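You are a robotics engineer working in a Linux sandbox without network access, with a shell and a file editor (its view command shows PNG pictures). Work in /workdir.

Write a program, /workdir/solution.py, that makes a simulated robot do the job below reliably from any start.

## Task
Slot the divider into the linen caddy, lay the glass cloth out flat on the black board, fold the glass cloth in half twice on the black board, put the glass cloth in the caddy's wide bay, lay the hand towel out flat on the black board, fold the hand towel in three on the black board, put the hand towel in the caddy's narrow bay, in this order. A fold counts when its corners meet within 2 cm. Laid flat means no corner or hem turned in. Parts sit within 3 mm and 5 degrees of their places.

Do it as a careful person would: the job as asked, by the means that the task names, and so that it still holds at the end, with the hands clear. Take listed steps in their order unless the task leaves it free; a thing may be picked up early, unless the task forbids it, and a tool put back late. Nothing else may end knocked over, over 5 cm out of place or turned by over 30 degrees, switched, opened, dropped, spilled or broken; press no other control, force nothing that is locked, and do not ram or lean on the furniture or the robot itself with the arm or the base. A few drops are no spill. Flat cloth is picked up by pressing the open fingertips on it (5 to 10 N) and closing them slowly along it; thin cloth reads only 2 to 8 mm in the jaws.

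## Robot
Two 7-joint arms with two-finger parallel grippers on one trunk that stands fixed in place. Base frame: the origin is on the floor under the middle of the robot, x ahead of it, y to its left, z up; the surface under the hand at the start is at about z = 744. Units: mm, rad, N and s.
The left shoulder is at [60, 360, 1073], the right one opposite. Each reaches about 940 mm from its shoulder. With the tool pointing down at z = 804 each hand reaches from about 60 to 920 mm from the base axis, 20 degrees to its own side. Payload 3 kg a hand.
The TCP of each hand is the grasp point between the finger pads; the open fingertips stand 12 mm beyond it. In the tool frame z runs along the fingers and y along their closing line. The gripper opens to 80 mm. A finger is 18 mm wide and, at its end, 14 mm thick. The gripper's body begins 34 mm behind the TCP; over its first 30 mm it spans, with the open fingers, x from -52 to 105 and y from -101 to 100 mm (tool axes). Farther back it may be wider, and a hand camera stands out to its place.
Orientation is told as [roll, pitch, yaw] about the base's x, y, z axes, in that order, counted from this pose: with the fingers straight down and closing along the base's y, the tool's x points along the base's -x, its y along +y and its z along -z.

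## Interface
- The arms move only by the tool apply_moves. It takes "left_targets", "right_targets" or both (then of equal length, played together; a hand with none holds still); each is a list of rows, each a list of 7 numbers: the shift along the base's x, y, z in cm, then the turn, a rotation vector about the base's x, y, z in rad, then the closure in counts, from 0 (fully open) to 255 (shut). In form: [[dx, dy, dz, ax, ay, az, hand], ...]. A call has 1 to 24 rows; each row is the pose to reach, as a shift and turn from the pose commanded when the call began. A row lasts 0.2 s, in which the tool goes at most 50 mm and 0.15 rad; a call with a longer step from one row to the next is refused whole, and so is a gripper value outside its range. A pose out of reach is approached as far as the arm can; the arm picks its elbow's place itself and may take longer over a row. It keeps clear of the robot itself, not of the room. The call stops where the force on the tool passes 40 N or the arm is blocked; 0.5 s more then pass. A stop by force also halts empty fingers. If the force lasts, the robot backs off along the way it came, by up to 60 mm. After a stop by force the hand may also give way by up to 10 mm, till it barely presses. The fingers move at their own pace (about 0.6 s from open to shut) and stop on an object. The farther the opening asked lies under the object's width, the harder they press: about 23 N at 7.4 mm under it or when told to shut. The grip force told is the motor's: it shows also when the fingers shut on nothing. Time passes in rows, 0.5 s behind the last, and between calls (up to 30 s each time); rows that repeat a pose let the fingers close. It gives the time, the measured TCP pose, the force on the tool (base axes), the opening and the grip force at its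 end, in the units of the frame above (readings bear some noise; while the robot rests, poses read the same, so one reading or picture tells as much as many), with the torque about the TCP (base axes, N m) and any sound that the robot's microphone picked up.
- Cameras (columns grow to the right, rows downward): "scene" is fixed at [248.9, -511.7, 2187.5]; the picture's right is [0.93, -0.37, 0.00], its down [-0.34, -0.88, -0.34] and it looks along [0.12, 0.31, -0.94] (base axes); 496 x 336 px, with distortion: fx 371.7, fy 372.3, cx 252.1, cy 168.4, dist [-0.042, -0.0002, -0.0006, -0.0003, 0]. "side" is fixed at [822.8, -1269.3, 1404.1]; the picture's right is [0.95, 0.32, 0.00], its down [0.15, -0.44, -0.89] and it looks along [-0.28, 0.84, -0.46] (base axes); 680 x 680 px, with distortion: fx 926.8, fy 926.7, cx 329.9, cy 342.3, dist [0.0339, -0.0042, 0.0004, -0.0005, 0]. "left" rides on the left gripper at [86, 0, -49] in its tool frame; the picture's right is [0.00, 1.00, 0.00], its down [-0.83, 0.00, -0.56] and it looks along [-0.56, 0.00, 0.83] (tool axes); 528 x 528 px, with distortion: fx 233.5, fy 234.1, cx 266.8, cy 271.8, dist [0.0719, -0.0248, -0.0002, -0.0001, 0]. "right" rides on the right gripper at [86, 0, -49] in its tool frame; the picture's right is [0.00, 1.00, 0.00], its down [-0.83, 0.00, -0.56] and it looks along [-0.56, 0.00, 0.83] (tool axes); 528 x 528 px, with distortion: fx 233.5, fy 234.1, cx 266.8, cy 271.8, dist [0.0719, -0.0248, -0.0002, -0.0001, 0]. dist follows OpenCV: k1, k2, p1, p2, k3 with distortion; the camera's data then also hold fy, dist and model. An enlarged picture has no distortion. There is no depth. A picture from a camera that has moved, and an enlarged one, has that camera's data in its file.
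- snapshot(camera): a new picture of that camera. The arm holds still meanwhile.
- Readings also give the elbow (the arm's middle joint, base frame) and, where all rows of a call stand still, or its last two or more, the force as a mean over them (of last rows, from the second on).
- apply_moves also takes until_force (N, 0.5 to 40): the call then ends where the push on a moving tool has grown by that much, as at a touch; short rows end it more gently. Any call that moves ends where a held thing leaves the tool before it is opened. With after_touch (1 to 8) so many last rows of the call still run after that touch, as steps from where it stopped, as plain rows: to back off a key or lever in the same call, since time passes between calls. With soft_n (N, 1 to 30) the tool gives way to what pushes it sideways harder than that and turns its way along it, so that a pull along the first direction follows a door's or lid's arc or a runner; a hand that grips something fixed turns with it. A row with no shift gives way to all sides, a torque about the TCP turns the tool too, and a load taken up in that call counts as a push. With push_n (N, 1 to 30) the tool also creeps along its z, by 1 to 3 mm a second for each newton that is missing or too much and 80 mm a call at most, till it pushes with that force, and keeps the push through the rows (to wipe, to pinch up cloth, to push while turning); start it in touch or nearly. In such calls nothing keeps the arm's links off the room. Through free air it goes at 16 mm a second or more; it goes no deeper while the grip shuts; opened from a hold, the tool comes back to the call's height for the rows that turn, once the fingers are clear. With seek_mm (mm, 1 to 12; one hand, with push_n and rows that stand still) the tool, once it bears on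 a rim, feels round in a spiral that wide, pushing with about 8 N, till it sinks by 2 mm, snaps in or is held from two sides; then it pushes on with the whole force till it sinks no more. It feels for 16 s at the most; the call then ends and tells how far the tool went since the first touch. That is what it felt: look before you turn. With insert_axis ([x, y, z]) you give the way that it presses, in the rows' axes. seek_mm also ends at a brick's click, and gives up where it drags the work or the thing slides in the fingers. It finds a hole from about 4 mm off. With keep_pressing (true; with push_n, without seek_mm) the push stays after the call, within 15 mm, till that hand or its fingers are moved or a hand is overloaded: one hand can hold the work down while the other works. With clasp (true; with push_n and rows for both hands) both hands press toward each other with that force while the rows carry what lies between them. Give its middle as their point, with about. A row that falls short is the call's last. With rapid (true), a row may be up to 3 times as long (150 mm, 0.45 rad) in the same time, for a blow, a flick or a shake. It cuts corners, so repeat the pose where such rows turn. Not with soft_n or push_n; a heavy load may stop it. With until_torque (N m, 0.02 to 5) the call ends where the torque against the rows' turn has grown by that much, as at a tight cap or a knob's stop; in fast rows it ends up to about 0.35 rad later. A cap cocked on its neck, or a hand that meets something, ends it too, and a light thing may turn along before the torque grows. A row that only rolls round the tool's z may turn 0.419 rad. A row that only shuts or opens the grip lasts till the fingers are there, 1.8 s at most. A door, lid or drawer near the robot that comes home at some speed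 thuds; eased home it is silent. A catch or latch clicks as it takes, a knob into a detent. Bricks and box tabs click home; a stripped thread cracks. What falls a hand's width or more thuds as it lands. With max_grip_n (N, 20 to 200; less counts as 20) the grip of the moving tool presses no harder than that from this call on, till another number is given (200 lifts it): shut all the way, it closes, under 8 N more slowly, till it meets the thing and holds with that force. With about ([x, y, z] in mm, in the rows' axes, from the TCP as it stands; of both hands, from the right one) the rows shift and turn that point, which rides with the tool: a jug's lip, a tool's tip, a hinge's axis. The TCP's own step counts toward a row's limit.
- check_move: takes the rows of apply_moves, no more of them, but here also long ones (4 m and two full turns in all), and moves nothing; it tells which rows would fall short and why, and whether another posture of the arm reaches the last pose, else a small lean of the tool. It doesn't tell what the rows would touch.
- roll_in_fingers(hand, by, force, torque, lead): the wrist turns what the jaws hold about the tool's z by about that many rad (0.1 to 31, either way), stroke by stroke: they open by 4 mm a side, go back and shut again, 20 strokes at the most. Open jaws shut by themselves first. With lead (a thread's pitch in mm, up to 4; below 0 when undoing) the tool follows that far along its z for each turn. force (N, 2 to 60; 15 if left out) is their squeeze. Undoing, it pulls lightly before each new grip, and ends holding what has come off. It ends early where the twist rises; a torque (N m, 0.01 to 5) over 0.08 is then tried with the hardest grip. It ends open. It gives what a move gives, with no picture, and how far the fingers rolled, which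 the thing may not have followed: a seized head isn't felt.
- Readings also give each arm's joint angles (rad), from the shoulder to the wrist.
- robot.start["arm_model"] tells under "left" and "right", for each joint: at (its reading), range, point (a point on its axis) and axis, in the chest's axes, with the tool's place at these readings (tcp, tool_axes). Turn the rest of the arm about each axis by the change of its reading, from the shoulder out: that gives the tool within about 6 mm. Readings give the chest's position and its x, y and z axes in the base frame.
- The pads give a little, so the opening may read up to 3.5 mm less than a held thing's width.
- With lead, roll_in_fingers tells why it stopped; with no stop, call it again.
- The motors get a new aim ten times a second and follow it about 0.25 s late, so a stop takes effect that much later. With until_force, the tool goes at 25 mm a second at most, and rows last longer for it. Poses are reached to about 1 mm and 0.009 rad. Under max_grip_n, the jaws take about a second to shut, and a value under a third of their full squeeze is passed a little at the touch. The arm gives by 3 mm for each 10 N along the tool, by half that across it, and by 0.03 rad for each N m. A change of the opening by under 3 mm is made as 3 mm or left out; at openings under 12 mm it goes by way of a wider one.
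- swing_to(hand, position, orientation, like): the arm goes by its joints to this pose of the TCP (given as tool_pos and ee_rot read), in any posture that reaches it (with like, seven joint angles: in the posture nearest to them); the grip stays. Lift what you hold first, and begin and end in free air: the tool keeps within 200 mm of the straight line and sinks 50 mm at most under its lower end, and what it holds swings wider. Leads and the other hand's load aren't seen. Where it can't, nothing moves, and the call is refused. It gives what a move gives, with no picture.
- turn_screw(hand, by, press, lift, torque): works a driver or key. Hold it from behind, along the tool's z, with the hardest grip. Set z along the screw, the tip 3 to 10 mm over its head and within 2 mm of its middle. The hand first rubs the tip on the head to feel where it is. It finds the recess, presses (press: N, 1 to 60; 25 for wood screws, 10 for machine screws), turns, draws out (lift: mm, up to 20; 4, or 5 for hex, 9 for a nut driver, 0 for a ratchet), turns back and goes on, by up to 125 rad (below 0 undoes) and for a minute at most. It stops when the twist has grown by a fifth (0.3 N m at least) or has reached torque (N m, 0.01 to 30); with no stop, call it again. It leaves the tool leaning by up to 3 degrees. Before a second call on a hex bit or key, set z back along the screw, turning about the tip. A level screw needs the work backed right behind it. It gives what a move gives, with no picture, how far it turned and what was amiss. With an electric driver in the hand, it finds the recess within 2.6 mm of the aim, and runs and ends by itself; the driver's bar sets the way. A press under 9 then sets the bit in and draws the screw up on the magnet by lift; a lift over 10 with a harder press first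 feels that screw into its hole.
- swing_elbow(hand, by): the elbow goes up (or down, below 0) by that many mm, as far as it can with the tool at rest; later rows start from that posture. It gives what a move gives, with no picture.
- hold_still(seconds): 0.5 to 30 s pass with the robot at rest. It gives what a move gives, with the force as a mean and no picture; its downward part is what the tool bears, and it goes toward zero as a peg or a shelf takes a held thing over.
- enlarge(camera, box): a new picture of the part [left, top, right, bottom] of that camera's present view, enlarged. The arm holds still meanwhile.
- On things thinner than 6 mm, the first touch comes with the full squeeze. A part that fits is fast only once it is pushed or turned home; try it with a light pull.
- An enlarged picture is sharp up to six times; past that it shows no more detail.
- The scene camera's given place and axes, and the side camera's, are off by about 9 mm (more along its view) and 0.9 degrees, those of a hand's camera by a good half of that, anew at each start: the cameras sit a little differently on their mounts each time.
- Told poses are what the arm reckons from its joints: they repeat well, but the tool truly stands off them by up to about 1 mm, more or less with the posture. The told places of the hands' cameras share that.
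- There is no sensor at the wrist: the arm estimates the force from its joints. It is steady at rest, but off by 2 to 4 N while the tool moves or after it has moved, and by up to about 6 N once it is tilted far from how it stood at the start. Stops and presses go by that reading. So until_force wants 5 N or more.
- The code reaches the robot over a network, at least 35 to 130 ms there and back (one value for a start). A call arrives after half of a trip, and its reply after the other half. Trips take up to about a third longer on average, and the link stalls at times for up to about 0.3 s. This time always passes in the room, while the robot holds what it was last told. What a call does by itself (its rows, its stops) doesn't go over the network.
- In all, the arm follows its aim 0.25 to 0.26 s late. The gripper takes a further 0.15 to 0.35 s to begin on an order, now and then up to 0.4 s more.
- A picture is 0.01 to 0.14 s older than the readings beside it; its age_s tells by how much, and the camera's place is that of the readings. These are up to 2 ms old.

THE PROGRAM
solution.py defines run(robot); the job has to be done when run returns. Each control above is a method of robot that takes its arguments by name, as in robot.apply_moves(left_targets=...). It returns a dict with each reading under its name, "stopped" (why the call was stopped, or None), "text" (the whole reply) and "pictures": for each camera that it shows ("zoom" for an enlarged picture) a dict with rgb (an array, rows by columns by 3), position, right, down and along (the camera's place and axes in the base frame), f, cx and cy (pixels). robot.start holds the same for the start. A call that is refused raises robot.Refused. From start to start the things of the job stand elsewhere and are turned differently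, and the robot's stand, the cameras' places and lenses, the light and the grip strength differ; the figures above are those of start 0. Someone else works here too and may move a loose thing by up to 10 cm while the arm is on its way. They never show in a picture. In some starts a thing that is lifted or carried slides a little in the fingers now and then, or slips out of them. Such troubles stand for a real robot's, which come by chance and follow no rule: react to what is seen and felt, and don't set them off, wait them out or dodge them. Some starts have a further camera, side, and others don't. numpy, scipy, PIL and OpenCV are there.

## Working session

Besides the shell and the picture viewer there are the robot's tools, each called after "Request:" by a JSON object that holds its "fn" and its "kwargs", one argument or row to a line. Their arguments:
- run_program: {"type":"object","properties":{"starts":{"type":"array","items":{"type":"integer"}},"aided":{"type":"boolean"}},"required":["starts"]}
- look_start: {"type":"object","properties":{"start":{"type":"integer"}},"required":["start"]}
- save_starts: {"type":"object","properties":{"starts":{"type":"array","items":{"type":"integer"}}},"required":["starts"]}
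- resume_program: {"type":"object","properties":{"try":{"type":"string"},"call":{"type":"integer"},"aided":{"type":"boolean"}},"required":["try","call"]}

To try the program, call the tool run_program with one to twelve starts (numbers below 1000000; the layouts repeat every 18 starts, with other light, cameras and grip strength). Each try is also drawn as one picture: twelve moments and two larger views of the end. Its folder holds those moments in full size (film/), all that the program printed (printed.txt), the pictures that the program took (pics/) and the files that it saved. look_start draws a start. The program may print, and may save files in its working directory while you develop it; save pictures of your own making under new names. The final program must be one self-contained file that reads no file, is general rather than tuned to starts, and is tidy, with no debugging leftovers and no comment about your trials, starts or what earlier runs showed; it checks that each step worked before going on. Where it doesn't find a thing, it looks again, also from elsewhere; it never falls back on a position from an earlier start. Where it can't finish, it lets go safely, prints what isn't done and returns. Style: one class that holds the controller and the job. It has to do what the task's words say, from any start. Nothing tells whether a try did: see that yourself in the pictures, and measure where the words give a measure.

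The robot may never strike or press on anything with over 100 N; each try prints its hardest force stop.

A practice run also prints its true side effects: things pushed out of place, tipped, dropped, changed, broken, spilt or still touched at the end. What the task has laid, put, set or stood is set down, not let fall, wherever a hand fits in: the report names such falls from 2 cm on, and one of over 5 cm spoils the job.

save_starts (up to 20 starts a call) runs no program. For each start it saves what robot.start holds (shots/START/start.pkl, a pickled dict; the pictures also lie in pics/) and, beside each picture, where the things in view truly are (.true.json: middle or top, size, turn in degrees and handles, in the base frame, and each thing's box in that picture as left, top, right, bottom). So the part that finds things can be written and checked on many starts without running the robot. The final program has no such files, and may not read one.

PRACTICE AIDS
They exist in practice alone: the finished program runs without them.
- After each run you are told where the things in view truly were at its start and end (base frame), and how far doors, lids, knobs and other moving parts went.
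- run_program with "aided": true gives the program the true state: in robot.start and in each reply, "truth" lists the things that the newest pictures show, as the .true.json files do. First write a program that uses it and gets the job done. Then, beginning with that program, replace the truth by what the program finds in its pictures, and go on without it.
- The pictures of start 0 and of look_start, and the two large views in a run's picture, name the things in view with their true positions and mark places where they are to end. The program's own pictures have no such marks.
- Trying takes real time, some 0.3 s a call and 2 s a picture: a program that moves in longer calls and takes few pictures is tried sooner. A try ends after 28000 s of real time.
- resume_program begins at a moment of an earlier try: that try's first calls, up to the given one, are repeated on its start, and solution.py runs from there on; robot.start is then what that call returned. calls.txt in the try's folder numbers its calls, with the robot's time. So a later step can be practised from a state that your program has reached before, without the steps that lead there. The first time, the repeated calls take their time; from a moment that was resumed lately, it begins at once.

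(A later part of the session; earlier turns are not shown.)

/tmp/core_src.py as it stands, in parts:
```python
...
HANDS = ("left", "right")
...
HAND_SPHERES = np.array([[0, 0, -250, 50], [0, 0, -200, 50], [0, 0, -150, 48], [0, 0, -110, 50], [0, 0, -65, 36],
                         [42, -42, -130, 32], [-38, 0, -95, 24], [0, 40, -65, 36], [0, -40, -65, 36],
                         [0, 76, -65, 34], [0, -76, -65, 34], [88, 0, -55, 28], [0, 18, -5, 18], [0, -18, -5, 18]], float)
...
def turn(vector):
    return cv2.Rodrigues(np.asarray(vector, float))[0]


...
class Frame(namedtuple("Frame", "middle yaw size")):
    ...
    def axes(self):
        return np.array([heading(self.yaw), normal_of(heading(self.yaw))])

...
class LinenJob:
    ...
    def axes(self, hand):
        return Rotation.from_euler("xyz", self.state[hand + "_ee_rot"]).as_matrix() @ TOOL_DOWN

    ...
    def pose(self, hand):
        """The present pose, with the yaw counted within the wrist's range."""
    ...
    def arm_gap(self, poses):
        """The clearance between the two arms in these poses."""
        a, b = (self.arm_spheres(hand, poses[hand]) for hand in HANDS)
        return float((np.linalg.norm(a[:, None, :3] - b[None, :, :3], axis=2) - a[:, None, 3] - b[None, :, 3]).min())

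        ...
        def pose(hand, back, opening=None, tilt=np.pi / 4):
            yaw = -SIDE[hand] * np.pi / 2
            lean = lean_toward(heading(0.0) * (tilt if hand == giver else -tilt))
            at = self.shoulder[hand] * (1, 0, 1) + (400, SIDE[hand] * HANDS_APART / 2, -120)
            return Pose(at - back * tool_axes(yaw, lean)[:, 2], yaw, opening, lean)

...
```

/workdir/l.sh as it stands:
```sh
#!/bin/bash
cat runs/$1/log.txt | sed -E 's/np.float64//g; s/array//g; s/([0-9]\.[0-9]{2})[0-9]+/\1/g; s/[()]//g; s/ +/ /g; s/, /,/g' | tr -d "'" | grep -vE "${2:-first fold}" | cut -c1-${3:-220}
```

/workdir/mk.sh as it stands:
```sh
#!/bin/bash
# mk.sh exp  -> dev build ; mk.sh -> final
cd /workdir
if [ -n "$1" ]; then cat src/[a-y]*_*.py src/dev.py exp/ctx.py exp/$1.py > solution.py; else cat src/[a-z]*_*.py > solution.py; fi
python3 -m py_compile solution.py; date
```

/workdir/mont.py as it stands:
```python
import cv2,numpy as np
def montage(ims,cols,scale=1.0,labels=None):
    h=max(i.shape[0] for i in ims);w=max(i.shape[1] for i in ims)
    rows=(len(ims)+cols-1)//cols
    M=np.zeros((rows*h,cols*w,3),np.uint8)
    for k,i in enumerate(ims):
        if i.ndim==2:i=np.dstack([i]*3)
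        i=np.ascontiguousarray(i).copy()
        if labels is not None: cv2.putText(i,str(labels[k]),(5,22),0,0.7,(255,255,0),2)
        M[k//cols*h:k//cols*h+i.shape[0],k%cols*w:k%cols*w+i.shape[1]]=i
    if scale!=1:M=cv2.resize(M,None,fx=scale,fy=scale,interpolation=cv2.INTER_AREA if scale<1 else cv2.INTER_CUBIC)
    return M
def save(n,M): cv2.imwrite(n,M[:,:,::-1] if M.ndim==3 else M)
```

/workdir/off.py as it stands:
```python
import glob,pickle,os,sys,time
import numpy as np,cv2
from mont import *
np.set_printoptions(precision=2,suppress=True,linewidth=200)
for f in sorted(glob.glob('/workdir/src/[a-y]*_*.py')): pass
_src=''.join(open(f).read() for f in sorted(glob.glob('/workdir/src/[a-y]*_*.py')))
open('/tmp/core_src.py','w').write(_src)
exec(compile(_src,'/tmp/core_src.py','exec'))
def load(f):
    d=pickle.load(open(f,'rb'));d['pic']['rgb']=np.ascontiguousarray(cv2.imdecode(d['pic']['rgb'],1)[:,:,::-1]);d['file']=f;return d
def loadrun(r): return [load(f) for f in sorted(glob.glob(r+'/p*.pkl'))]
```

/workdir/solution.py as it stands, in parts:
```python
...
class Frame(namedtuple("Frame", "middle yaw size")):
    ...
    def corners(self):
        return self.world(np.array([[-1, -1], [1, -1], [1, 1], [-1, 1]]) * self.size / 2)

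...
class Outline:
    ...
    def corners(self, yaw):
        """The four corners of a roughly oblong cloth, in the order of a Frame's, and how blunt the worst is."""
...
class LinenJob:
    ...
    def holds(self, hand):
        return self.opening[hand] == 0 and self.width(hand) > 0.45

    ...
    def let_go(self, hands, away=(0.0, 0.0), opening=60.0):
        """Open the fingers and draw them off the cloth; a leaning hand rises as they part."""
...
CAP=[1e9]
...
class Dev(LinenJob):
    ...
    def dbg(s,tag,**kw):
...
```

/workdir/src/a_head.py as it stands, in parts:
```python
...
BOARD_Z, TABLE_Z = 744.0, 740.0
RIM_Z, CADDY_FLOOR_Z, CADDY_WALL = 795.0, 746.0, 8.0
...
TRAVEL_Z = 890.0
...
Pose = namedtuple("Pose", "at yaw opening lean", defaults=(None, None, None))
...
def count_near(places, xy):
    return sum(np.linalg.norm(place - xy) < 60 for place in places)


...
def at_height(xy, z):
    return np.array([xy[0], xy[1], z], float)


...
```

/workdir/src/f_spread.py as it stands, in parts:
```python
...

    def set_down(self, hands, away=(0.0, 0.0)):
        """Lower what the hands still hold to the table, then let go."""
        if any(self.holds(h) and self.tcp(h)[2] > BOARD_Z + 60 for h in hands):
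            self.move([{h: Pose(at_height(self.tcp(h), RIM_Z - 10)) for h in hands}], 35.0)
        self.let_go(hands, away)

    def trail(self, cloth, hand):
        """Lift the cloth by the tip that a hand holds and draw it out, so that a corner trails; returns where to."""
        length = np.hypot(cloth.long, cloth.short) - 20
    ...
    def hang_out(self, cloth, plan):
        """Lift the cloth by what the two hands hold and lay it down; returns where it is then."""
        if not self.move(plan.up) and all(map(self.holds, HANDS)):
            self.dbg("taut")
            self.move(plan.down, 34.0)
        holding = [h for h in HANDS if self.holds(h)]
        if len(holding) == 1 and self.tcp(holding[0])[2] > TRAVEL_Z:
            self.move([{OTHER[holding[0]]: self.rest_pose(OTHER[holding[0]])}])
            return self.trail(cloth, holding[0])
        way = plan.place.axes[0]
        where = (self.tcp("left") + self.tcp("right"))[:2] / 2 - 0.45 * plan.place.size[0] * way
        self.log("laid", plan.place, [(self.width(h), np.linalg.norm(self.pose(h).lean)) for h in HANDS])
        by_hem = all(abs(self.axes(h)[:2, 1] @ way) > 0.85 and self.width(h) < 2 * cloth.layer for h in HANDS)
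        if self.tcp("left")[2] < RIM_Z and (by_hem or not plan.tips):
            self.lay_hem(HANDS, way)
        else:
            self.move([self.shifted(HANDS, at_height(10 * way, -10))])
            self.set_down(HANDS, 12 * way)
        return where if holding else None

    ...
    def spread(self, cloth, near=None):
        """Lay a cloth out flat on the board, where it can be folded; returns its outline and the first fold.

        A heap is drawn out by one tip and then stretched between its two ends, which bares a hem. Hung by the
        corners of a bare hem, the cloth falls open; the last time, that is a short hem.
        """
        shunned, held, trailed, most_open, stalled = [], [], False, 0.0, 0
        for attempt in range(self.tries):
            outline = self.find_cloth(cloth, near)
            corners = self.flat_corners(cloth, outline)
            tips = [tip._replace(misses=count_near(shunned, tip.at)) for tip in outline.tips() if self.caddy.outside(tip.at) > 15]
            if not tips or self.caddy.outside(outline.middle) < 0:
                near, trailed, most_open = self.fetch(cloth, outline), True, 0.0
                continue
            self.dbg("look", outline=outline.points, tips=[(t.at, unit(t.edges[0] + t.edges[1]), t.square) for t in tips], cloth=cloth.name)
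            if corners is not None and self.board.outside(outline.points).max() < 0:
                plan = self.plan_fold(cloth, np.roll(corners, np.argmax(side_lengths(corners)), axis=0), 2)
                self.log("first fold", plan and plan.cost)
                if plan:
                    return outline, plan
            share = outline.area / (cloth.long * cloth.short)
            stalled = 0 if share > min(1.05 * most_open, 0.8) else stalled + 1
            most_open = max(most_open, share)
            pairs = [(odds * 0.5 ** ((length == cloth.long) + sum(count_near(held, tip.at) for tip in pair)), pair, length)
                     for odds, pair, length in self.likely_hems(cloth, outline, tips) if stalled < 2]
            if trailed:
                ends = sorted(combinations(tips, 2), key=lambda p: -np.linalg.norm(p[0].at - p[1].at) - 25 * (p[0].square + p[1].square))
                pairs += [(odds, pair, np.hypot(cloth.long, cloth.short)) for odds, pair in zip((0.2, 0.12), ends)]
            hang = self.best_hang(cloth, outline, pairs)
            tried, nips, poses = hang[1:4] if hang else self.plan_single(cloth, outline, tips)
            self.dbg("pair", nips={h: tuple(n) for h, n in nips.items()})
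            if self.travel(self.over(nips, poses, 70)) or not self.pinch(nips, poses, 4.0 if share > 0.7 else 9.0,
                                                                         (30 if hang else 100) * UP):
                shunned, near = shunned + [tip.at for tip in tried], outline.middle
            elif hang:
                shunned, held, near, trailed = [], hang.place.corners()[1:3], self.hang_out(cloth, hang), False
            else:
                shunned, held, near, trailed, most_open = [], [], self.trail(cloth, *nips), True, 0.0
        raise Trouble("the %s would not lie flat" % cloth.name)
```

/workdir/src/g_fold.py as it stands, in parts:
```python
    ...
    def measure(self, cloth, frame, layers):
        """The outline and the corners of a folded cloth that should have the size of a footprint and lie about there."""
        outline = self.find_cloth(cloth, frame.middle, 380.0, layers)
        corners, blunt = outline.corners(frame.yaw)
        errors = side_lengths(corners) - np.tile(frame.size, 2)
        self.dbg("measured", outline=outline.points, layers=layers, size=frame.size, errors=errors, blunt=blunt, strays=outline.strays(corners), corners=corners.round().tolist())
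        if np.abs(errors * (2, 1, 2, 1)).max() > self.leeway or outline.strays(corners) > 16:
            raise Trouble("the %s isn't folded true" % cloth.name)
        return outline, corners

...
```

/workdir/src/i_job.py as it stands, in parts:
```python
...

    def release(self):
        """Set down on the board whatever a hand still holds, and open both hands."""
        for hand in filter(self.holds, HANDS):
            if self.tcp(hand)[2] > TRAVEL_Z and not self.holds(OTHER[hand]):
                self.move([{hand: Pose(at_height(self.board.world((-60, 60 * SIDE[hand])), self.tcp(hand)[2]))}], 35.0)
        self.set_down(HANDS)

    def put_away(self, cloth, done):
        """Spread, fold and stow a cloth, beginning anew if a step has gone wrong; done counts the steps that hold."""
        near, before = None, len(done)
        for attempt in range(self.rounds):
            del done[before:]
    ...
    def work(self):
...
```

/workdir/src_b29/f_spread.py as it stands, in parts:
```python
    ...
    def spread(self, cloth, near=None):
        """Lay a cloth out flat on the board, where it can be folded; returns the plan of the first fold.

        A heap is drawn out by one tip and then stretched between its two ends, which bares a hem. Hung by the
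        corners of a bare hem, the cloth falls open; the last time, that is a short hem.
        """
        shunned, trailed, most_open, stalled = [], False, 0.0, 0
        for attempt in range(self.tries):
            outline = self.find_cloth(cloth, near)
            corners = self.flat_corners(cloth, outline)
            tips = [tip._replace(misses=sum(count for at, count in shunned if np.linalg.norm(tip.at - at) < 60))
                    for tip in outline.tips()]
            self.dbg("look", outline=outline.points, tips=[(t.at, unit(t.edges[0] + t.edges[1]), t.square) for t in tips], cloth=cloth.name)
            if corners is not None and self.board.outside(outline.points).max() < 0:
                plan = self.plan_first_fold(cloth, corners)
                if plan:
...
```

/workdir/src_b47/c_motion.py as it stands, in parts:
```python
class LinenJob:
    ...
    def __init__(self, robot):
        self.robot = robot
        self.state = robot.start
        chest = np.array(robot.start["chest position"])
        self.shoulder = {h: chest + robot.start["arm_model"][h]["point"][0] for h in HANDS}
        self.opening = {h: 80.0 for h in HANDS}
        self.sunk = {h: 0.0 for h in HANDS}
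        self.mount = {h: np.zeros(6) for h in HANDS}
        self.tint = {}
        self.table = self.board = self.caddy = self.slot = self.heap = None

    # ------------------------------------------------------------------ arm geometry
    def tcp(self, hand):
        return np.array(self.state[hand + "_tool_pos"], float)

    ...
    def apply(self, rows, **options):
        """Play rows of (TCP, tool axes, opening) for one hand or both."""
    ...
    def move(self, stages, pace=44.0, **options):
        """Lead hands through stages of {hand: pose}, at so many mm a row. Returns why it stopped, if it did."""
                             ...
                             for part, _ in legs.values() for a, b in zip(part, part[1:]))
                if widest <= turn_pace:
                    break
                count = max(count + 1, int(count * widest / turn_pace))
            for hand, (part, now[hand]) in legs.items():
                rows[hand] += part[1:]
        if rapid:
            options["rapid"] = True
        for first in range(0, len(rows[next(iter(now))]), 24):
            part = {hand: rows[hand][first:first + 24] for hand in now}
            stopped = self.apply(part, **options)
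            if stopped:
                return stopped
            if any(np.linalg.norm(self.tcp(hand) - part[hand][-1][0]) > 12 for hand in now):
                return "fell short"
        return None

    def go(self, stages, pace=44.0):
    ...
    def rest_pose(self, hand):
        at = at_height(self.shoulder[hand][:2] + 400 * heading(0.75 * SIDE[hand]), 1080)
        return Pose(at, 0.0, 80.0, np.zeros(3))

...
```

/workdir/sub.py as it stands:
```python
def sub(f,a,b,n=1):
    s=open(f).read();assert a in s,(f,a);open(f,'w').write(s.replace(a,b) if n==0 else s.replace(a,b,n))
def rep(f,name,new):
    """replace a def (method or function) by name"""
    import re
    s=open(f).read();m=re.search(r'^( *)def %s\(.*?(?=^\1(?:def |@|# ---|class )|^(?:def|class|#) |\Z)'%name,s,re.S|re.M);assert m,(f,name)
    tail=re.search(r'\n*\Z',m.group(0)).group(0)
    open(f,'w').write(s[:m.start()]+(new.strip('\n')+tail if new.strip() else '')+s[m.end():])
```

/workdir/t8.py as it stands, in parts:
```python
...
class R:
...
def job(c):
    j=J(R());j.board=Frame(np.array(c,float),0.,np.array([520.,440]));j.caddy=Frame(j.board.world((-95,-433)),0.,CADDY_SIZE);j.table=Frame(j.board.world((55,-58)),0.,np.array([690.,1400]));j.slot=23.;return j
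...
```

```bash
cd /workdir && ./l.sh '048*' 'option' 260 | head -60; cat src_b47/g_fold.py
```

```text
[9 255|16] flat? [2.8 1.5 2.1 7.1] -7.68 3.43 6.21 1.03 -0.40
[9 255|16] DBG look {} [[813,-419,748],[733,-127,754],[314,-227,746],[399,-531,747]] 1.0
[9 255|16] first fold 0.06
[12 259|21] DBG pair {shown: 1.0,count: 1214} [[813,-419,748],[733,-127,754],[314,-227,746],[399,-531,747]] 1.0
[14 268|48] pinched [left,False,1.90,7.3,33.2,6.8,right,False,1.90,3.5,9.9,7.2]
[15 270|56] lifted [2.8,3.5]
[16 273|71] DBG taut {} [[285,-482,772],[263,-180,761],[256,-153,778],[259,-465,776]] 0.1
[19 277|93] laid Framemiddle=[ 529.5,-302.7],yaw=0.04,size=[214.7,313.3] [2.8,0.00,3.5,0.00]
[20 277|95] DBG laid {} [[446,-479,745],[409,-170,747],[424,-147,747],[439,-462,752]] 0.46
[28 284|121] DBG measured {layers: 2,size: [214.7,313.3],errors: [-10.3,2.3,-19.4,17.8],blunt: 4.56,strays: 22.91} [[457,-480,745],[420,-170,748],[435,-148,747],[453,-463,752]] 0.51
[28 284|121] TROUBLE the glass cloth isnt folded true
[35 292|132] flat? [-104.5 -109.9 -113.4 -93.5] 9.72 2.97 22.87 0.52 -34.93
[35 292|132] DBG look {} [[457,-480,745],[420,-170,748],[435,-148,747],[453,-463,752]] 0.51
[35 292|132] DBG pair {} [[457,-480,745],[420,-170,748],[435,-148,747],[453,-463,752]] 0.51
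[38 304|175] pinched [left,True,2.60,2.4,41.9,7.2,right,False,2.90,5.9,6.8,6.7]
[39 306|184] lifted [2.4,3.5]
[40 310|217] laid Framemiddle=[ 569.5,-307.8],yaw=0.14,size=[427.,309.] [2.4,0.00,3.5,0.00]
[44 317|263] TROUBLE the glass cloth would not lie flat
[46 319|265] EXC Traceback most recent call last:
 File "solution.py",line 1844,in run
 try: j.main
 ~~~~~~^^
 File "solution.py",line 1863,in main
 s.put_awayc,[]
 ~~~~~~~~~~^^^^^^
 File "solution.py",line 1825,in put_away
 def put_aways,c,d: s.cur=c.name;return super.put_awayc,d
 ~~~~~~~~~~~~~~~~^^^^^
 File "solution.py",line 1766,in put_away
 raise Trouble"the %s has been tried %d times" % cloth.name,attempt + 1
<run_path>.Trouble: the glass cloth has been tried 2 times

[46 319|265] END

    # ------------------------------------------------------------------ folding

    def arch_stages(self, arch):
        """The stages over the fold, halfway down, just short of the goals, and on them; None for one out of reach."""
        for back, up, tilt in ((0.95 * arch.rise, 0.92 * arch.rise, arch.peek), (0.45 * arch.rise, 0.6 * arch.rise, arch.peek),
                               (14.0, 14.0, arch.peek), (0.0, 0.0, 0.0)):
            points = {h: goal + at_height(-back * arch.way, up) for h, goal in arch.goals.items()}
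            yield self.stance(points, arch.yaws, lean=lean_toward(tilt * arch.way))

    def plan_fold(self, cloth, corners, side, short_of, held, layers, pulls):
        """How to fold one side of a cloth over to short_of mm before the opposite side; None if it can't be done.

        So many layers are held, and so many result. As reach may call for, the lifted cloth is first pulled back
        by one of some distances.
        """
        ends = np.roll(corners, -side, axis=0)
        way = unit(ends[2] + ends[3] - ends[0] - ends[1])
        length = (ends[2] + ends[3] - ends[0] - ends[1]) @ way / 2
        rise = (length - short_of) / 2 - HEM_LIP
        z = BOARD_Z + loft(cloth, layers) + HEM_FOOT
        throw = HEM_LIP - 2 + 3 * held * cloth.layer + 6 * (held - 1)
        margin = max(self.board.outside(corners).max(), -12)
        best = None
        for order in ((0, 1), (1, 0)):
            moving, fixed = ({h: ends[3 - k if stays else k] for h, k in zip(HANDS, order)} for stays in (False, True))
            across = unit(moving["left"] - moving["right"])
            if abs(wrap(angle_of(across) - 1.25)) > 1.7:
                continue
            nips = {h: Nip.at_edge(moving[h] - SIDE[h] * (HEM_INSET + 6 * (held - 1)) * across, unit(fixed[h] - moving[h]),
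                                   cloth.bite + 6 * (held - 1), held * cloth.layer) for h in HANDS}
            offsets = {h: (nips[h].at - moving[h]) @ normal_of(way) * normal_of(way) - (short_of + throw) * way for h in HANDS}
            for (cost, poses), pull in product(self.pinch_stances(nips, held * cloth.layer), pulls):
                yaws = {h: poses[h].yaw for h in HANDS}
                cost += pull / 200 + 0.1 * sum(SIDE[h] * heading(yaws[h]) @ across for h in HANDS)
                far = {h: fixed[h] - max(PINCH_DRAW, pull) * way for h in HANDS}
                after = Frame.around([at - back * way for at in far.values() for back in (0, (length + short_of) / 2)], angle_of(way))
                if best and cost > best.cost or pull and self.board.outside(after.corners()).max() > margin:
                    continue
                arch = Arch({h: at_height(far[h] + offsets[h], z) for h in HANDS}, way, rise, yaws, 0.3 * (short_of > 0))
                beyond = self.stance({h: arch.goals[h] + at_height(45 * way, -12.0) for h in HANDS}, yaws)
                ahead = 0.45 * rise - pull / 1.2 if pull else 0.7 * rise
                lift = beyond and self.stance({h: at_height(nips[h].at + ahead * way, z + 0.85 * rise) for h in HANDS}, yaws)
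                if lift and all(self.arch_stages(arch)):
                    cost += 2 * sum(np.linalg.norm(pose.lean) for pose in beyond.values())
                    if best is None or cost < best.cost:
                        best = Fold(cost, moving, nips, poses, lift, arch, far, after, layers)
        return best

    def plan_second_fold(self, cloth, corners, step=25.0):
        """The best second fold; the corners are those of a Frame whose first side runs the way of the first fold."""
        sides, held = ((0, 2), 2) if cloth is GLASS_CLOTH else ((1,), 1)
        plans = [self.plan_fold(cloth, corners, side, 0.0, held, cloth.layers, np.arange(0, 301, step)) for side in sides]
        return min(filter(None, plans), key=lambda plan: plan.cost, default=None)

    def plan_first_fold(self, cloth, corners):
        """The best fold across a flat cloth's length that a second one can follow; None if there is none."""
        short_of = 0.0 if cloth is GLASS_CLOTH else cloth.long / 3 + 5
        options = []
        for side, pull in product(np.argsort(side_lengths(corners))[:2], np.arange(0, 201, 50.0)):
            first = self.plan_fold(cloth, corners, side, short_of, 1, 2, [pull])
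            if first is None or any(cost < first.cost + 0.4 for cost, _ in options):
                continue
            seconds = [self.plan_second_fold(cloth, first.after.corners() + slip * first.arch.way, 50.0) for slip in (0, 25)]
            self.log("first fold?", side, pull, first and first.cost, *[second and second.cost for second in seconds])
            if seconds[0]:
                options.append((first.cost + (seconds[1].cost if seconds[1] else seconds[0].cost + 3), first))
        return min(options, key=lambda option: option[0])[1] if options else None

    def corner_shift(self, hand, cloth, expected, way, across):
        """How far from where it is expected a hand's camera sees a corner, ahead and to the left; nan if unseen."""
        view = self.picture(hand)
        view.last_row = 0.3
        return corner_seen(view, cloth, self.board, expected, np.array([way, SIDE[hand] * across])) * (1, SIDE[hand])

    def fold(self, cloth, plan, wary):
        """Carry two corners over, steering by the two that stay.

        False if it hasn't taken them up; if wary, it doesn't try unless it sees them where they were.
        """
        arch, way = plan.arch, plan.arch.way
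        across = normal_of(way) * np.sign(normal_of(way) @ (plan.far["left"] - plan.far["right"]))
        offsets = {h: at_height(plan.far[h], BOARD_Z + 0.85 * loft(cloth, (plan.layers + 1) // 2)) - arch.goals[h] for h in HANDS}
        if self.travel(self.over(plan.nips, plan.poses, 70)):
            return False
        seen = np.array([self.corner_shift(h, cloth, at_height(plan.near[h], BOARD_Z + cloth.layer), -way, across) for h in HANDS])
        self.dbg("fold hover", seen=seen.tolist(), nips={h: tuple(n) for h, n in plan.nips.items()})
        if wary and has_moved(seen) or not self.pinch(plan.nips, plan.poses, 4.0, at_height(8 * way, 25)):
            return False
        stages = list(self.arch_stages(arch))
        for look in range(4):
            self.move(stages[1:3] if look else [plan.lift, stages[0]], 24.0)
            seen = np.array([self.corner_shift(h, cloth, arch.goals[h] + offsets[h], way, across) for h in HANDS])
            self.dbg("fold top", seen=seen.tolist(), far={h: arch.goals[h] + offsets[h] for h in HANDS}, way=way, across=across)
            ahead, aside = np.nan_to_num(np.where(np.isnan(seen), seen[::-1], seen)).T
            arch = arch._replace(goals={h: arch.goals[h] + at_height(ahead[k] * way + aside.mean() * across, 0.0)
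                                        for k, h in enumerate(HANDS)})
            stages = [new or old for new, old in zip(self.arch_stages(arch), stages)]
            if look and ahead.max() < 10:
                break
        self.move(stages[3:], 15.0)
        self.dbg("fold down", at=[fingertips(self.pose(h)) for h in HANDS], way=way, w=[self.width(h) for h in HANDS])
        self.lay_hem(HANDS, way)
        return True

    def measure(self, cloth, frame, layers):
        """The corners of a folded cloth that lies about a footprint."""
        outline = self.find_cloth(cloth, frame.middle, 380.0, layers)
        corners, blunt = outline.corners(frame.yaw)
        self.dbg("look", outline=outline.points, cloth=cloth.name, sides=side_lengths(corners), blunt=blunt, corners=corners.round().tolist())
        return corners

    def folded_corners(self, cloth, plan):
        """The corners of the cloth after a fold, once its size shows that the fold's corners have met."""
        corners = self.measure(cloth, plan.after, plan.layers)
        sides = side_lengths(corners)
        misses = np.hypot(2 * (sides[::2] - plan.after.size[0]), max(sides[1] - plan.after.size[1], 0))
        self.log("misses", misses, plan.after.size, sides)
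        if misses.max() > self.leeway or sides[1::2].min() < plan.after.size[1] - 25:
            raise Trouble("a fold of the %s is %.0f mm off" % (cloth.name, misses.max()))
        return corners

    def fold_again(self, cloth, first):
        """Make the second fold.

        Returns the packet, its first side leading to an end that has only hems, and the side on which it opens.
        """
        for attempt in range(7):
            corners = self.folded_corners(cloth, first)
            plan = self.plan_second_fold(cloth, corners) if self.board.outside(corners).max() < 0 else None
            if plan is None:
                self.slide(Frame.through(corners), first.after, 2 * cloth.layer)
            elif self.fold(cloth, plan, attempt < 3):
                packet = Frame.through(self.folded_corners(cloth, plan))
                packet = packet.facing(first.after.yaw + np.pi / 2 * (cloth is HAND_TOWEL))
                return packet, np.sign(packet.axes[1] @ plan.arch.way)
        raise Trouble("the %s can't be taken up for its second fold" % cloth.name)
```

```bash
cd /workdir && cat tx.py; d=$(ls -d runs/048*); awk '/^# 12 /,/^# 17 /' $d/texts.txt | grep -vE "joint|chest|elbow" | cut -c1-260; python3 - <<'E'
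import pickle,glob
from off import *
for f in sorted(glob.glob('runs/048*/d0012*')):
    d=pickle.load(open(f,'rb'));print(d['nips'])
E
```

```text
# tx.py run lo hi : compact call list
import sys,re,glob
t=open(glob.glob('runs/'+sys.argv[1]+('' if 'start' in sys.argv[1] else '_*'))[0]+'/texts.txt').read()
for c in re.split(r'^# ',t,flags=re.M)[1:]:
    n=int(c.split()[0])
    if not int(sys.argv[2])<=n<=int(sys.argv[3]) or 'apply' not in c[:30]:continue
    g=lambda k:(re.search(k+r': (.*)',c) or [0,'?'])[1]
    hd=c.split('\n')[0];o=re.findall(r"'(push_n|until_force|rapid|max_grip_n)': ([\w.]{1,4})",hd)
    print(n,g('time_s'),o or '',*['%s n%s g%s %s F%s w%s f%s'%(h[0],*re.search(h+r"_targets': \((\d+), .*?(\d+)\.0\]",hd).groups(),g(h+'_tool_pos'),g(h+'_force'),g(h+'_width'),g(h+'_finger_force')) for h in('left','right') if h+'_targets' in hd],'STOP' if 'stopped' in c else '')
# 12 snapshot {'camera': 'right'} 
 taken
T glass cloth [[813.0, -419.0, 748.0], [733.0, -127.0, 754.0], [314.0, -227.0, 746.0], [399.0, -531.0, 747.0]]
T hand towel [[715.0, 52.0, 743.0], [744.0, -43.0, 765.0], [772.0, 33.0, 761.0], [710.0, 181.0, 746.0]]
# 13 apply_moves {'left_targets': (5, [-0.08, -0.08, -13.03, 0.0, 0.0, 0.0, 32.0]), 'right_targets': (5, [-0.06, -0.07, -12.96, -0.0, -0.0, 0.0, 32.0])} 
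 time_s: 261.4
left_tool_pos: [526.8, -197.4, 763.4]
left_ee_rot: [0.0, 0.002, -1.304]
left_force: [-0.8, -1.1, -0.2]
left_ft_torque: [0.1, -0.02, 0.06]
left_width: 69.6
left_finger_force: 0.0
right_tool_pos: [597.9, -451.2, 763.6]
right_ee_rot: [0.005, 0.002, -1.3]
right_force: [-1.7, 2.6, 0.7]
right_ft_torque: [-0.21, -0.09, 0.0]
right_width: 69.6
right_finger_force: 0.0
stops so far: 1, the hardest at 40 N
T glass cloth [[813.0, -419.0, 748.0], [733.0, -127.0, 754.0], [314.0, -227.0, 746.0], [399.0, -531.0, 747.0]]
T hand towel [[715.0, 52.0, 743.0], [744.0, -43.0, 765.0], [772.0, 33.0, 761.0], [710.0, 181.0, 746.0]]
# 14 apply_moves {'push_n': 7.0, 'left_targets': (7, [0.0, 0.0, 0.0, 0.0, 0.0, 0.0, 255.0]), 'right_targets': (7, [0.0, 0.0, 0.0, 0.0, 0.0, 0.0, 255.0])} 
 time_s: 268.1
left_tool_pos: [526.5, -198.2, 757.9]
left_ee_rot: [-0.002, -0.002, -1.302]
left_force: [-1.2, -1.6, 6.8]
left_mean force: [-1.16, -0.8, 6.43]
left_ft_torque: [-0.02, -0.01, -0.02]
left_width: 7.3
left_finger_force: 33.2
right_tool_pos: [598.4, -451.5, 757.9]
right_ee_rot: [0.007, -0.009, -1.305]
right_force: [-1.9, 0.5, 7.2]
right_mean force: [-2.36, 0.8, 6.45]
right_ft_torque: [-0.06, -0.15, 0.04]
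right_width: 3.5
right_finger_force: 9.9
stops so far: 1, the hardest at 40 N
T glass cloth [[792.0, -426.0, 745.0], [705.0, -131.0, 754.0], [343.0, -222.0, 746.0], [432.0, -526.0, 747.0]]
T hand towel [[715.0, 52.0, 743.0], [744.0, -43.0, 765.0], [772.0, 33.0, 761.0], [710.0, 181.0, 746.0]]
# 15 apply_moves {'left_targets': (1, [0.0, 0.0, 3.21, 0.0, 0.0, 0.0, 255.0]), 'right_targets': (1, [-0.0, 0.0, 3.21, -0.0, -0.0, 0.0, 255.0])} 
 time_s: 269.7
left_tool_pos: [526.0, -197.4, 785.8]
left_ee_rot: [-0.003, 0.004, -1.302]
left_force: [-0.1, -2.2, -0.8]
left_ft_torque: [0.05, 0.06, -0.04]
left_width: 2.8
left_finger_force: 13.9
right_tool_pos: [598.4, -451.7, 787.0]
right_ee_rot: [0.005, -0.005, -1.304]
right_force: [-3.0, 2.9, -1.3]
right_ft_torque: [-0.01, -0.16, 0.01]
right_width: 3.5
right_finger_force: 9.2
stops so far: 1, the hardest at 40 N
T glass cloth [[789.0, -426.0, 745.0], [705.0, -133.0, 754.0], [345.0, -219.0, 746.0], [432.0, -523.0, 747.0]]
T hand towel [[715.0, 52.0, 743.0], [744.0, -43.0, 765.0], [772.0, 33.0, 761.0], [710.0, 181.0, 746.0]]
# 16 apply_moves {'left_targets': (13, [-24.5, 1.54, 18.59, -0.0, -0.0, -0.23, 255.0]), 'right_targets': (13, [-30.36, 0.43, 18.47, 0.02, 0.08, -0.23, 255.0])} 
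 time_s: 273.0
left_tool_pos: [281.9, -182.4, 971.2]
left_ee_rot: [0.003, -0.005, -1.531]
left_force: [-0.5, -2.1, 0.0]
left_ft_torque: [-0.04, 0.08, 0.01]
left_width: 2.8
left_finger_force: 14.3
right_tool_pos: [294.4, -446.9, 970.4]
right_ee_rot: [-0.07, 0.035, -1.529]
right_force: [-1.8, 2.0, 0.2]
right_ft_torque: [0.03, -0.08, 0.06]
right_width: 3.5
right_finger_force: 9.6
stops so far: 1, the hardest at 40 N
T glass cloth [[285.0, -482.0, 772.0], [263.0, -180.0, 761.0], [256.0, -153.0, 778.0], [259.0, -465.0, 776.0]]
T hand towel [[715.0, 52.0, 743.0], [744.0, -43.0, 765.0], [772.0, 33.0, 761.0], [710.0, 181.0, 746.0]]
# 17 snapshot {'camera': 'side'} 
{'left': (array([ 527.19, -196.6 ]), array([0.96, 0.26]), 70.0, 0.0, 0.0, False), 'right': (array([ 598.49, -450.09]), array([0.96, 0.26]), 70.0, 0.0, 0.0, False)}
```

```bash
cd /workdir && d=$(ls -d runs/048*); awk '/^# 35 /,/^# 42 /' $d/texts.txt | grep -vE "chest|^T |torque|force|width|stops so" | cut -c1-420; grep -h -oE "[^.]*(would meet|meets)[^.]*\." runs/0[2-4]*/texts.txt | sed -E 's/[0-9]+/N/g' | sort | uniq -c | sort -rn | head
```

```text
# 35 enlarge {'camera': 'right', 'box': [157, 134, 364, 280]} 
 2.59 times; it has an f, cx and cy of its own
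# 36 apply_moves {'rapid': True, 'left_targets': (10, [27.92, -78.42, -25.2, -0.01, 0.02, -1.51, 128.0]), 'right_targets': (10, [2.26, -14.08, -31.25, -0.2, -0.33, -1.31, 83.0])} 
 time_s: 296.1
left_tool_pos: [631.8, -150.5, 828.2]
left_ee_rot: [-0.017, 0.002, -1.51]
left_joint angles: [0.428, 1.086, 0.497, 1.096, -0.485, 1.084, -0.585]
left_elbow: [328.9, 193.9, 1156.0]
right_tool_pos: [628.6, -429.1, 827.6]
right_ee_rot: [0.0, 0.002, -1.201]
right_joint angles: [0.693, 0.667, -0.81, 2.084, 0.759, 0.712, 0.581]
right_elbow: [282.9, -253.0, 1286.1]
left joints allow a turn about the tool's z of: [3.142, -2.967]
right joints allow a turn about the tool's z of: [1.745, -5.411]
# 37 apply_moves {'left_targets': (3, [-0.05, 0.0, -6.11, -0.0, -0.0, -0.0, 128.0]), 'right_targets': (3, [0.02, -0.08, -6.06, -0.0, -0.0, 0.0, 83.0])} 
 time_s: 297.2
left_tool_pos: [631.2, -150.3, 767.5]
left_ee_rot: [-0.012, 0.0, -1.508]
left_joint angles: [0.452, 1.19, 0.463, 1.056, -0.504, 1.007, -0.583]
left_elbow: [332.0, 187.1, 1122.0]
right_tool_pos: [628.8, -429.6, 766.5]
right_ee_rot: [0.0, 0.002, -1.201]
right_joint angles: [0.609, 0.794, -0.702, 2.035, 0.88, 0.644, 0.508]
right_elbow: [310.9, -248.9, 1249.8]
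left joints allow a turn about the tool's z of: [3.142, -2.967]
right joints allow a turn about the tool's z of: [1.745, -5.411]
# 38 apply_moves {'push_n': 7.0, 'left_targets': (8, [0.0, 0.0, 0.0, 0.0, 0.0, 0.0, 255.0]), 'right_targets': (8, [0.0, 0.0, 0.0, 0.0, 0.0, 0.0, 255.0])} 
 time_s: 304.2
left_tool_pos: [631.7, -151.8, 758.6]
left_ee_rot: [-0.011, -0.007, -1.508]
left_joint angles: [0.457, 1.213, 0.459, 1.037, -0.503, 0.997, -0.586]
left_elbow: [332.9, 184.9, 1115.1]
right_tool_pos: [629.8, -429.7, 758.9]
right_ee_rot: [-0.004, -0.007, -1.197]
right_joint angles: [0.602, 0.812, -0.688, 2.026, 0.881, 0.628, 0.508]
right_elbow: [314.8, -249.0, 1244.0]
left joints allow a turn about the tool's z of: [3.142, -2.967]
right joints allow a turn about the tool's z of: [1.745, -5.411]
# 39 apply_moves {'left_targets': (1, [0.0, 0.0, 3.21, 0.0, 0.0, 0.0, 255.0]), 'right_targets': (1, [0.0, 0.0, 3.21, 0.0, -0.0, -0.0, 255.0])} 
 time_s: 305.6
left_tool_pos: [630.8, -150.7, 786.1]
left_ee_rot: [-0.012, -0.003, -1.508]
left_joint angles: [0.445, 1.15, 0.468, 1.082, -0.492, 1.019, -0.583]
left_elbow: [332.1, 189.0, 1135.0]
right_tool_pos: [628.7, -429.4, 787.4]
right_ee_rot: [0.0, -0.005, -1.196]
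right_joint angles: [0.637, 0.747, -0.735, 2.059, 0.833, 0.656, 0.532]
right_elbow: [302.0, -250.0, 1262.8]
left joints allow a turn about the tool's z of: [3.142, -2.967]
right joints allow a turn about the tool's z of: [1.745, -5.411]
# 40 apply_moves {'left_targets': (17, [-40.15, -6.94, 39.79, 0.0, -0.01, 0.15, 255.0]), 'right_targets': (17, [-35.88, -6.2, 39.66, 0.0, 0.0, 0.15, 255.0])} 
 time_s: 310.3
left_tool_pos: [288.5, -209.9, 1183.4]
left_ee_rot: [-0.005, 0.002, -1.381]
left_joint angles: [0.309, 0.288, 1.021, 1.559, -0.241, 1.435, -0.033]
left_elbow: [162.9, 252.9, 1364.1]
left hand out of reach, approached as far as the arm can: row 16 (row 16: the arm would meet the other arm; short by 19.0 mm and 0.0 rad)
right_tool_pos: [306.6, -485.9, 1184.1]
right_ee_rot: [0.002, 0.0, -1.063]
right_joint angles: [0.178, -1.025, -0.407, 2.525, -0.346, 1.599, 1.009]
right_elbow: [-161.1, -433.1, 1302.0]
left joints allow a turn about the tool's z of: [4.014, -2.094]
right joints allow a turn about the tool's z of: [1.92, -5.411]
# 41 apply_moves {'left_targets': (1, [0.99, 0.15, -1.0, -0.0, -0.0, -0.0, 255.0]), 'right_targets': (1, [0.99, 0.15, -1.0, -0.0, 0.0, 0.0, 255.0])} 
 time_s: 311.2
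left_tool_pos: [298.4, -208.3, 1173.8]
left_ee_rot: [-0.004, 0.0, -1.381]
left_joint angles: [0.302, 0.295, 1.012, 1.576, -0.248, 1.412, -0.045]
left_elbow: [167.1, 254.0, 1363.1]
right_tool_pos: [316.3, -483.5, 1173.9]
right_ee_rot: [-0.002, -0.002, -1.06]
right_joint angles: [0.185, -0.998, -0.414, 2.541, -0.347, 1.56, 1.014]
right_elbow: [-155.1, -434.0, 1308.1]
left joints allow a turn about the tool's z of: [4.014, -2.094]
right joints allow a turn about the tool's z of: [1.92, -5.411]
# 42 apply_moves {'left_targets': (12, [0.0, 0.0, -38.88, 0.0, -0.0, -0.0, 255.0]), 'right_targets': (12, [0.0, 0.0, -38.89, 0.0, -0.0, -0.0, 255.0])} 
      3 right hand out of reach, approached as far as the arm can: row N (row N: the arm would meet the other arm; short by N.
      1 right hand out of reach, approached as far as the arm can: row N (row N: the arm would meet the robot's body; short by N.
      1 left hand out of reach, approached as far as the arm can: row N (row N: the arm would meet the other arm; short by N.
```

```bash
cd /workdir && cat t16.py; cat off.py; cat t8.py | head -30
```

```text
from t8 import *
import re,json
j=job((575,-322));near=[]
for f in sorted(glob.glob('runs/0[0-9][0-9]*/texts.txt')):
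    for blk in re.split(r'^# ',open(f).read(),flags=re.M)[1:]:
        st={}
        for k in('tool_pos','ee_rot','elbow'):
            for h in HANDS:
                m=re.search(h+'_'+k+r': (\[.*\])',blk)
                if m: st[h+'_'+k]=json.loads(m.group(1))
        if len(st)<6: continue
        j.state=st;P={h:j.pose(h) for h in HANDS};d=np.linalg.norm((P['left'].at-j.shoulder['right'])[:2])
        m=re.search(r'(\w+) hand out of reach.*?\((row.*?meet.*?)\)',blk)
        if m and f>'runs/009' or d<300: print(f[5:16],blk.split()[0],m.group(1)+' '+m.group(2)[:70] if m else 'ok',P['left'].at.astype(int),'%.1f'%P['left'].yaw,P['right'].at.astype(int),'%.1f'%P['right'].yaw,'gap %.0f d %.0f'%(j.arm_gap(P),d))
import glob,pickle,os,sys,time
import numpy as np,cv2
from mont import *
np.set_printoptions(precision=2,suppress=True,linewidth=200)
for f in sorted(glob.glob('/workdir/src/[a-y]*_*.py')): pass
_src=''.join(open(f).read() for f in sorted(glob.glob('/workdir/src/[a-y]*_*.py')))
open('/tmp/core_src.py','w').write(_src)
exec(compile(_src,'/tmp/core_src.py','exec'))
def load(f):
    d=pickle.load(open(f,'rb'));d['pic']['rgb']=np.ascontiguousarray(cv2.imdecode(d['pic']['rgb'],1)[:,:,::-1]);d['file']=f;return d
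def loadrun(r): return [load(f) for f in sorted(glob.glob(r+'/p*.pkl'))]
from off import *
class R:
    start=pickle.load(open('shots/0/start.pkl','rb'))
class J(LinenJob):
    out=[]
    def log(s,*a):
        if a[0]=='first fold?':s.out.append('%d/%d:%s,%s,%s'%(a[1],a[2],*['%.1f'%x if x is not None else '-' for x in a[3:]]))
    def dbg(s,*a,**k):pass
def job(c):
    j=J(R());j.board=Frame(np.array(c,float),0.,np.array([520.,440]));j.caddy=Frame(j.board.world((-95,-433)),0.,CADDY_SIZE);j.table=Frame(j.board.world((55,-58)),0.,np.array([690.,1400]));j.slot=23.;return j
BOARDS=[(525,28),(675,-22),(625,-272),(525,-222),(575,-22),(625,28),(575,-322),(525,-72),(525,-372),(625,-222),(525,-272)]
if __name__=='__main__':
  for c in BOARDS:
    j=job(c)
    for cl in(GLASS_CLOTH,HAND_TOWEL):
        t=time.time();j.out=[];pl=j.plan_place(cl.long,cl.short,True);p=j.plan_first_fold(cl,pl.corners())
        print(c,cl.name[0],pl.middle-c,'%.2f'%pl.yaw,*j.out,'%.1fs'%(time.time()-t))
```

```bash
cd /workdir && cat > t17.py <<'E'
from t8 import *
import re,json
j=job((575,-322));S=[]
def sph(h,st):
    p=j.pose(h);ax=j.axes(h);sh=j.shoulder[h];el=np.array(st[h+'_elbow'])
    # true wrist by forward kinematics
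    m=R.start['arm_model'][h];q=np.array(st[h+'_joint angles'])-m['at'];Rm=np.eye(3);t=np.zeros(3);P=[];A=[]
    for k in range(7):
        a=np.array(m['axis'][k]);c=np.array(m['point'][k]);P.append(Rm@c+t+[0,0,1073]);A.append(Rm@a);r=turn(a*q[k]);t=Rm@(c-r@c)+t;Rm=Rm@r
    w=P[5];pl=A[5]*np.sign(np.array(m['axis'][5])[1])
    L=[[*(w+tt*(el-w)+aside*pl),r] for tt,aside,r in ((0,0,58),(0,80,50),(.17,75,48),(.35,55,48),(.45,0,60),(.63,0,65),(.8,0,80),(1,0,100))]+[[*sh,100],[*(sh+el)/2,80]]
    return np.vstack([L,np.c_[p.at+HAND_SPHERES[:,:3]@ax.T,HAND_SPHERES[:,3]]])
for f in sorted(glob.glob('runs/0[0-9][0-9]*/texts.txt')):
    for blk in re.split(r'^# ',open(f).read(),flags=re.M)[1:]:
        st={}
        for k in('tool_pos','ee_rot','elbow','joint angles'):
            for h in HANDS:
                m=re.search(h+'_'+k+r': (\[.*\])',blk)
                if m: st[h+'_'+k]=json.loads(m.group(1))
        if len(st)<8: continue
        j.state=st;a,b=sph('left',st),sph('right',st);G=np.linalg.norm(a[:,None,:3]-b[None,:,:3],axis=2)-a[:,None,3]-b[None,:,3]
        m=re.search(r'(\w+) hand out of reach.*?\((row.*?meet the other.*?)\)',blk)
        S.append((f[5:16],blk.split()[0],bool(m),G,j.arm_gap({h:j.pose(h) for h in HANDS}) if m or G.min()<80 else 999))
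ok=np.array([s[3] for s in S if not s[2]]);print(len(ok));srt=np.sort(ok,0)
for s in S:
    if s[2]:
        G=s[3];ix=np.dstack(np.unravel_index(np.argsort(G,None)[:4],G.shape))[0]
        print(s[0],s[1],'model %.0f'%s[4],['%d-%d %.0f (ok %.0f %.0f n%d)'%(a,b,G[a,b],srt[0,a,b],srt[5,a,b],(ok[:,a,b]<G[a,b]).sum()) for a,b in ix])
E
python3 t17.py
```

```text
4815
006_start14 59 model 114 ['10-3 76 (ok 9 20 n113)', '10-5 78 (ok 25 43 n30)', '10-6 79 (ok 14 33 n28)', '11-3 88 (ok 22 37 n73)']
006_start8/ 55 model 158 ['20-6 25 (ok 72 141 n0)', '20-7 30 (ok 103 167 n0)', '20-5 51 (ok 61 132 n0)', '18-6 53 (ok 104 159 n0)']
012_start3/ 96 model 22 ['11-2 12 (ok 15 25 n0)', '10-2 16 (ok 9 18 n4)', '11-3 31 (ok 22 37 n2)', '12-2 32 (ok 40 49 n0)']
022_start23 58 model 43 ['0-11 70 (ok 64 66 n26)', '16-16 73 (ok 37 40 n85)', '0-12 77 (ok 74 77 n11)', '0-10 79 (ok 68 71 n36)']
022_start24 59 model 55 ['0-11 72 (ok 64 66 n30)', '0-12 78 (ok 74 77 n14)', '0-10 81 (ok 68 71 n36)', '4-11 88 (ok 77 102 n5)']
022_start24 63 model 46 ['0-11 74 (ok 64 66 n37)', '0-12 81 (ok 74 77 n24)', '0-10 82 (ok 68 71 n37)', '0-13 92 (ok 87 90 n19)']
048_start27 40 model 66 ['11-1 103 (ok 2 12 n347)', '10-1 107 (ok 17 23 n343)', '12-1 113 (ok 5 16 n353)', '16-21 118 (ok 39 46 n123)']
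```

```bash
cd /workdir && cat > /tmp/p.py <<'E'
from sub import *
sub('src/c_motion.py','''        for first in range(0, len(rows[next(iter(now))]), 24):
            part = {hand: rows[hand][first:first + 24] for hand in now}
            stopped = self.apply(part, **options)
            if stopped:
                return stopped
            if any(np.linalg.norm(self.tcp(hand) - part[hand][-1][0]) > 12 for hand in now):
                return "fell short"
        return None
''','''        while all(rows.values()):
            stopped = self.apply({hand: rows[hand][:24] for hand in now}, **options)
            misses = np.max([[np.linalg.norm(self.tcp(hand) - at) for at, _, _ in rows[hand][:24]] for hand in now], axis=0)
            reached = 24 if misses[-1] < 12 else np.argmin(misses)
            if stopped or not reached:
                return stopped or "fell short"
            rows = {hand: rows[hand][reached:] for hand in now}
        return None
''')
rep('src/f_spread.py','set_down','''    def set_down(self, hands, away=(0.0, 0.0)):
        """Let go; what still hangs from the hands is first taken over the board and lowered onto it."""
        if any(self.holds(h) and self.tcp(h)[2] > BOARD_Z + 80 for h in hands):
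            shift = at_height(self.board.middle - np.mean([self.tcp(h)[:2] for h in hands], axis=0), 0.0)
            self.move([{h: Pose(self.tcp(h) + shift) for h in hands},
                       {h: Pose(at_height(self.tcp(h) + shift, RIM_Z - 10)) for h in hands}], 35.0)
        self.let_go(hands, away)
''')
sub('src/f_spread.py','''        if not self.move(plan.up) and all(map(self.holds, HANDS)):
''','''        self.move(plan.up)
        if all(map(self.holds, HANDS)):
''')
sub('src/f_spread.py','''        way = plan.place.axes[0]
        where =''','''        way, self.held = plan.place.axes[0], list(plan.place.corners()[1:3]) * (1 if plan.tips else 3)
        where =''')
sub('src/f_spread.py','''        shunned, held, trailed, most_open, stalled = [], [], False, 0.0, 0
''','''        shunned, trailed, most_open, stalled = [], False, 0.0, 0
''')
sub('src/f_spread.py','count_near(held, tip.at)','count_near(self.held, tip.at)')
sub('src/f_spread.py','''shunned, held, near, trailed = [], hang.place.corners()[1:3], self.hang_out(cloth, hang), False''','''shunned, near, trailed = [], self.hang_out(cloth, hang), False''')
sub('src/f_spread.py','''shunned, held, near, trailed, most_open = [], [], self.trail(cloth, *nips), True, 0.0''','''shunned, self.held, near, trailed, most_open = [], [], self.trail(cloth, *nips), True, 0.0''')
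sub('src/a_head.py','''        self.tint = {}
''','''        self.tint = {}
        self.held = []
''')
rep('src/i_job.py','release','''    def release(self):
        """Park the empty hands, and set down whatever the others still hold."""
        holding = list(filter(self.holds, HANDS))
        for hand in set(HANDS).difference(holding):
            if self.tcp(hand)[2] < TRAVEL_Z:
                self.let_go([hand])
            if holding:
                self.move([{hand: self.rest_pose(hand)}])
        if holding:
            self.set_down(holding)
''')
sub('src/f_spread.py','''            self.dbg("taut")
''','''            self.dbg("taut", fold=not plan.tips)
''')
E
PYTHONPATH=. python3 /tmp/p.py && echo APPLIED
cat > exp/e21.py <<'E'
VAR=0
CAP[0]=5400
class Exp(Dev):
    sidepics=();tries=9;rounds=2;leeway=80
    def fold(s,c,o,p,w):
        global PINCH_PUSH
        PINCH_PUSH=(9.5,7.)[s.k%2]
        try: return super().fold(c,o,p,w)
        finally: PINCH_PUSH=7.
    def main(s):
        s.work()
E
sed -i 's/outline.strays(corners) > 16:/outline.strays(corners) > self.leeway * 0.4:/' src/g_fold.py
./mk.sh e21; grep -n "def slide" -A3 solution.py | head -5; python3 -m pyflakes solution.py 2>/dev/null | head
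```

```text
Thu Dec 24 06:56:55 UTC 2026
1261:    def slide(self, start, goal, thickness):
1262-        """Press on folded cloth and slide it from one footprint to another."""
1263-        swing, options = wrap(goal.yaw - start.yaw), []
1264-        for hand, closing in product(HANDS, start.axes):Traceback (most recent call last):
  File "/tmp/p.py", line 40, in <module>
    sub('src/a_head.py','''        self.tint = {}
    ~~~^^^^^^^^^^^^^^^^^^^^^^^^^^^^^^^^^^^^^^^^^^
    ''','''        self.tint = {}
    ^^^^^^^^^^^^^^^^^^^^^^^^^^^^^
            self.held = []
            ^^^^^^^^^^^^^^
    ''')
    ^^^^
  File "/workdir/sub.py", line 2, in sub
    s=open(f).read();assert a in s,(f,a);open(f,'w').write(s.replace(a,b) if n==0 else s.replace(a,b,n))
                            ^^^^^^
AssertionError: ('src/a_head.py', '        self.tint = {}\n')
```

```bash
cd /workdir && python3 - <<'E'
s=open('/tmp/p.py').read();i=s.index("sub('src/a_head.py'");open('/tmp/p.py','w').write("from sub import *\n"+s[i:].replace('a_head','c_motion'))
E
PYTHONPATH=. python3 /tmp/p.py && echo APPLIED && ./mk.sh e21 && cat > /tmp/undef.py <<'E'
import ast,builtins,sys,re
src=open(sys.argv[1]).read();t=ast.parse(src)
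defs={n.name for n in ast.walk(t) if isinstance(n,(ast.FunctionDef,ast.ClassDef))}
attrs={n.attr for n in ast.walk(t) if isinstance(n,ast.Attribute) and isinstance(n.ctx,ast.Store)}
used={n.attr for n in ast.walk(t) if isinstance(n,ast.Attribute) and isinstance(n.value,ast.Name) and n.value.id=='self'}
print('self.? ',used-defs-attrs)
import symtable
top=symtable.symtable(src,'x','exec');G={s.get_name() for s in top.get_symbols() if s.is_assigned() or s.is_imported() or s.is_namespace()}
ref=set()
def walk(s):
    for y in s.get_symbols():
        if y.is_global() and y.is_referenced():
            ref.add(y.get_name())
            if y.get_name() not in G and not hasattr(builtins,y.get_name()): print('undefined',s.get_name(),y.get_name())
    for c in s.get_children(): walk(c)
walk(top)
allat={n.attr for n in ast.walk(t) if isinstance(n,ast.Attribute)}|{n.id for n in ast.walk(t) if isinstance(n,ast.Name) and isinstance(n.ctx,ast.Load)}
print('unused',(G|defs)-allat-{'__init__','run'})
E
python3 /tmp/undef.py solution.py
```

```text
APPLIED
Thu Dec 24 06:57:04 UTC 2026
self.?  {'tries', 'more', 'closing', 'at', 'leeway', 'rounds', 'yaw'}
unused {'restore', 'VAR', 'jaws', '__getattr__', 'json'}
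```

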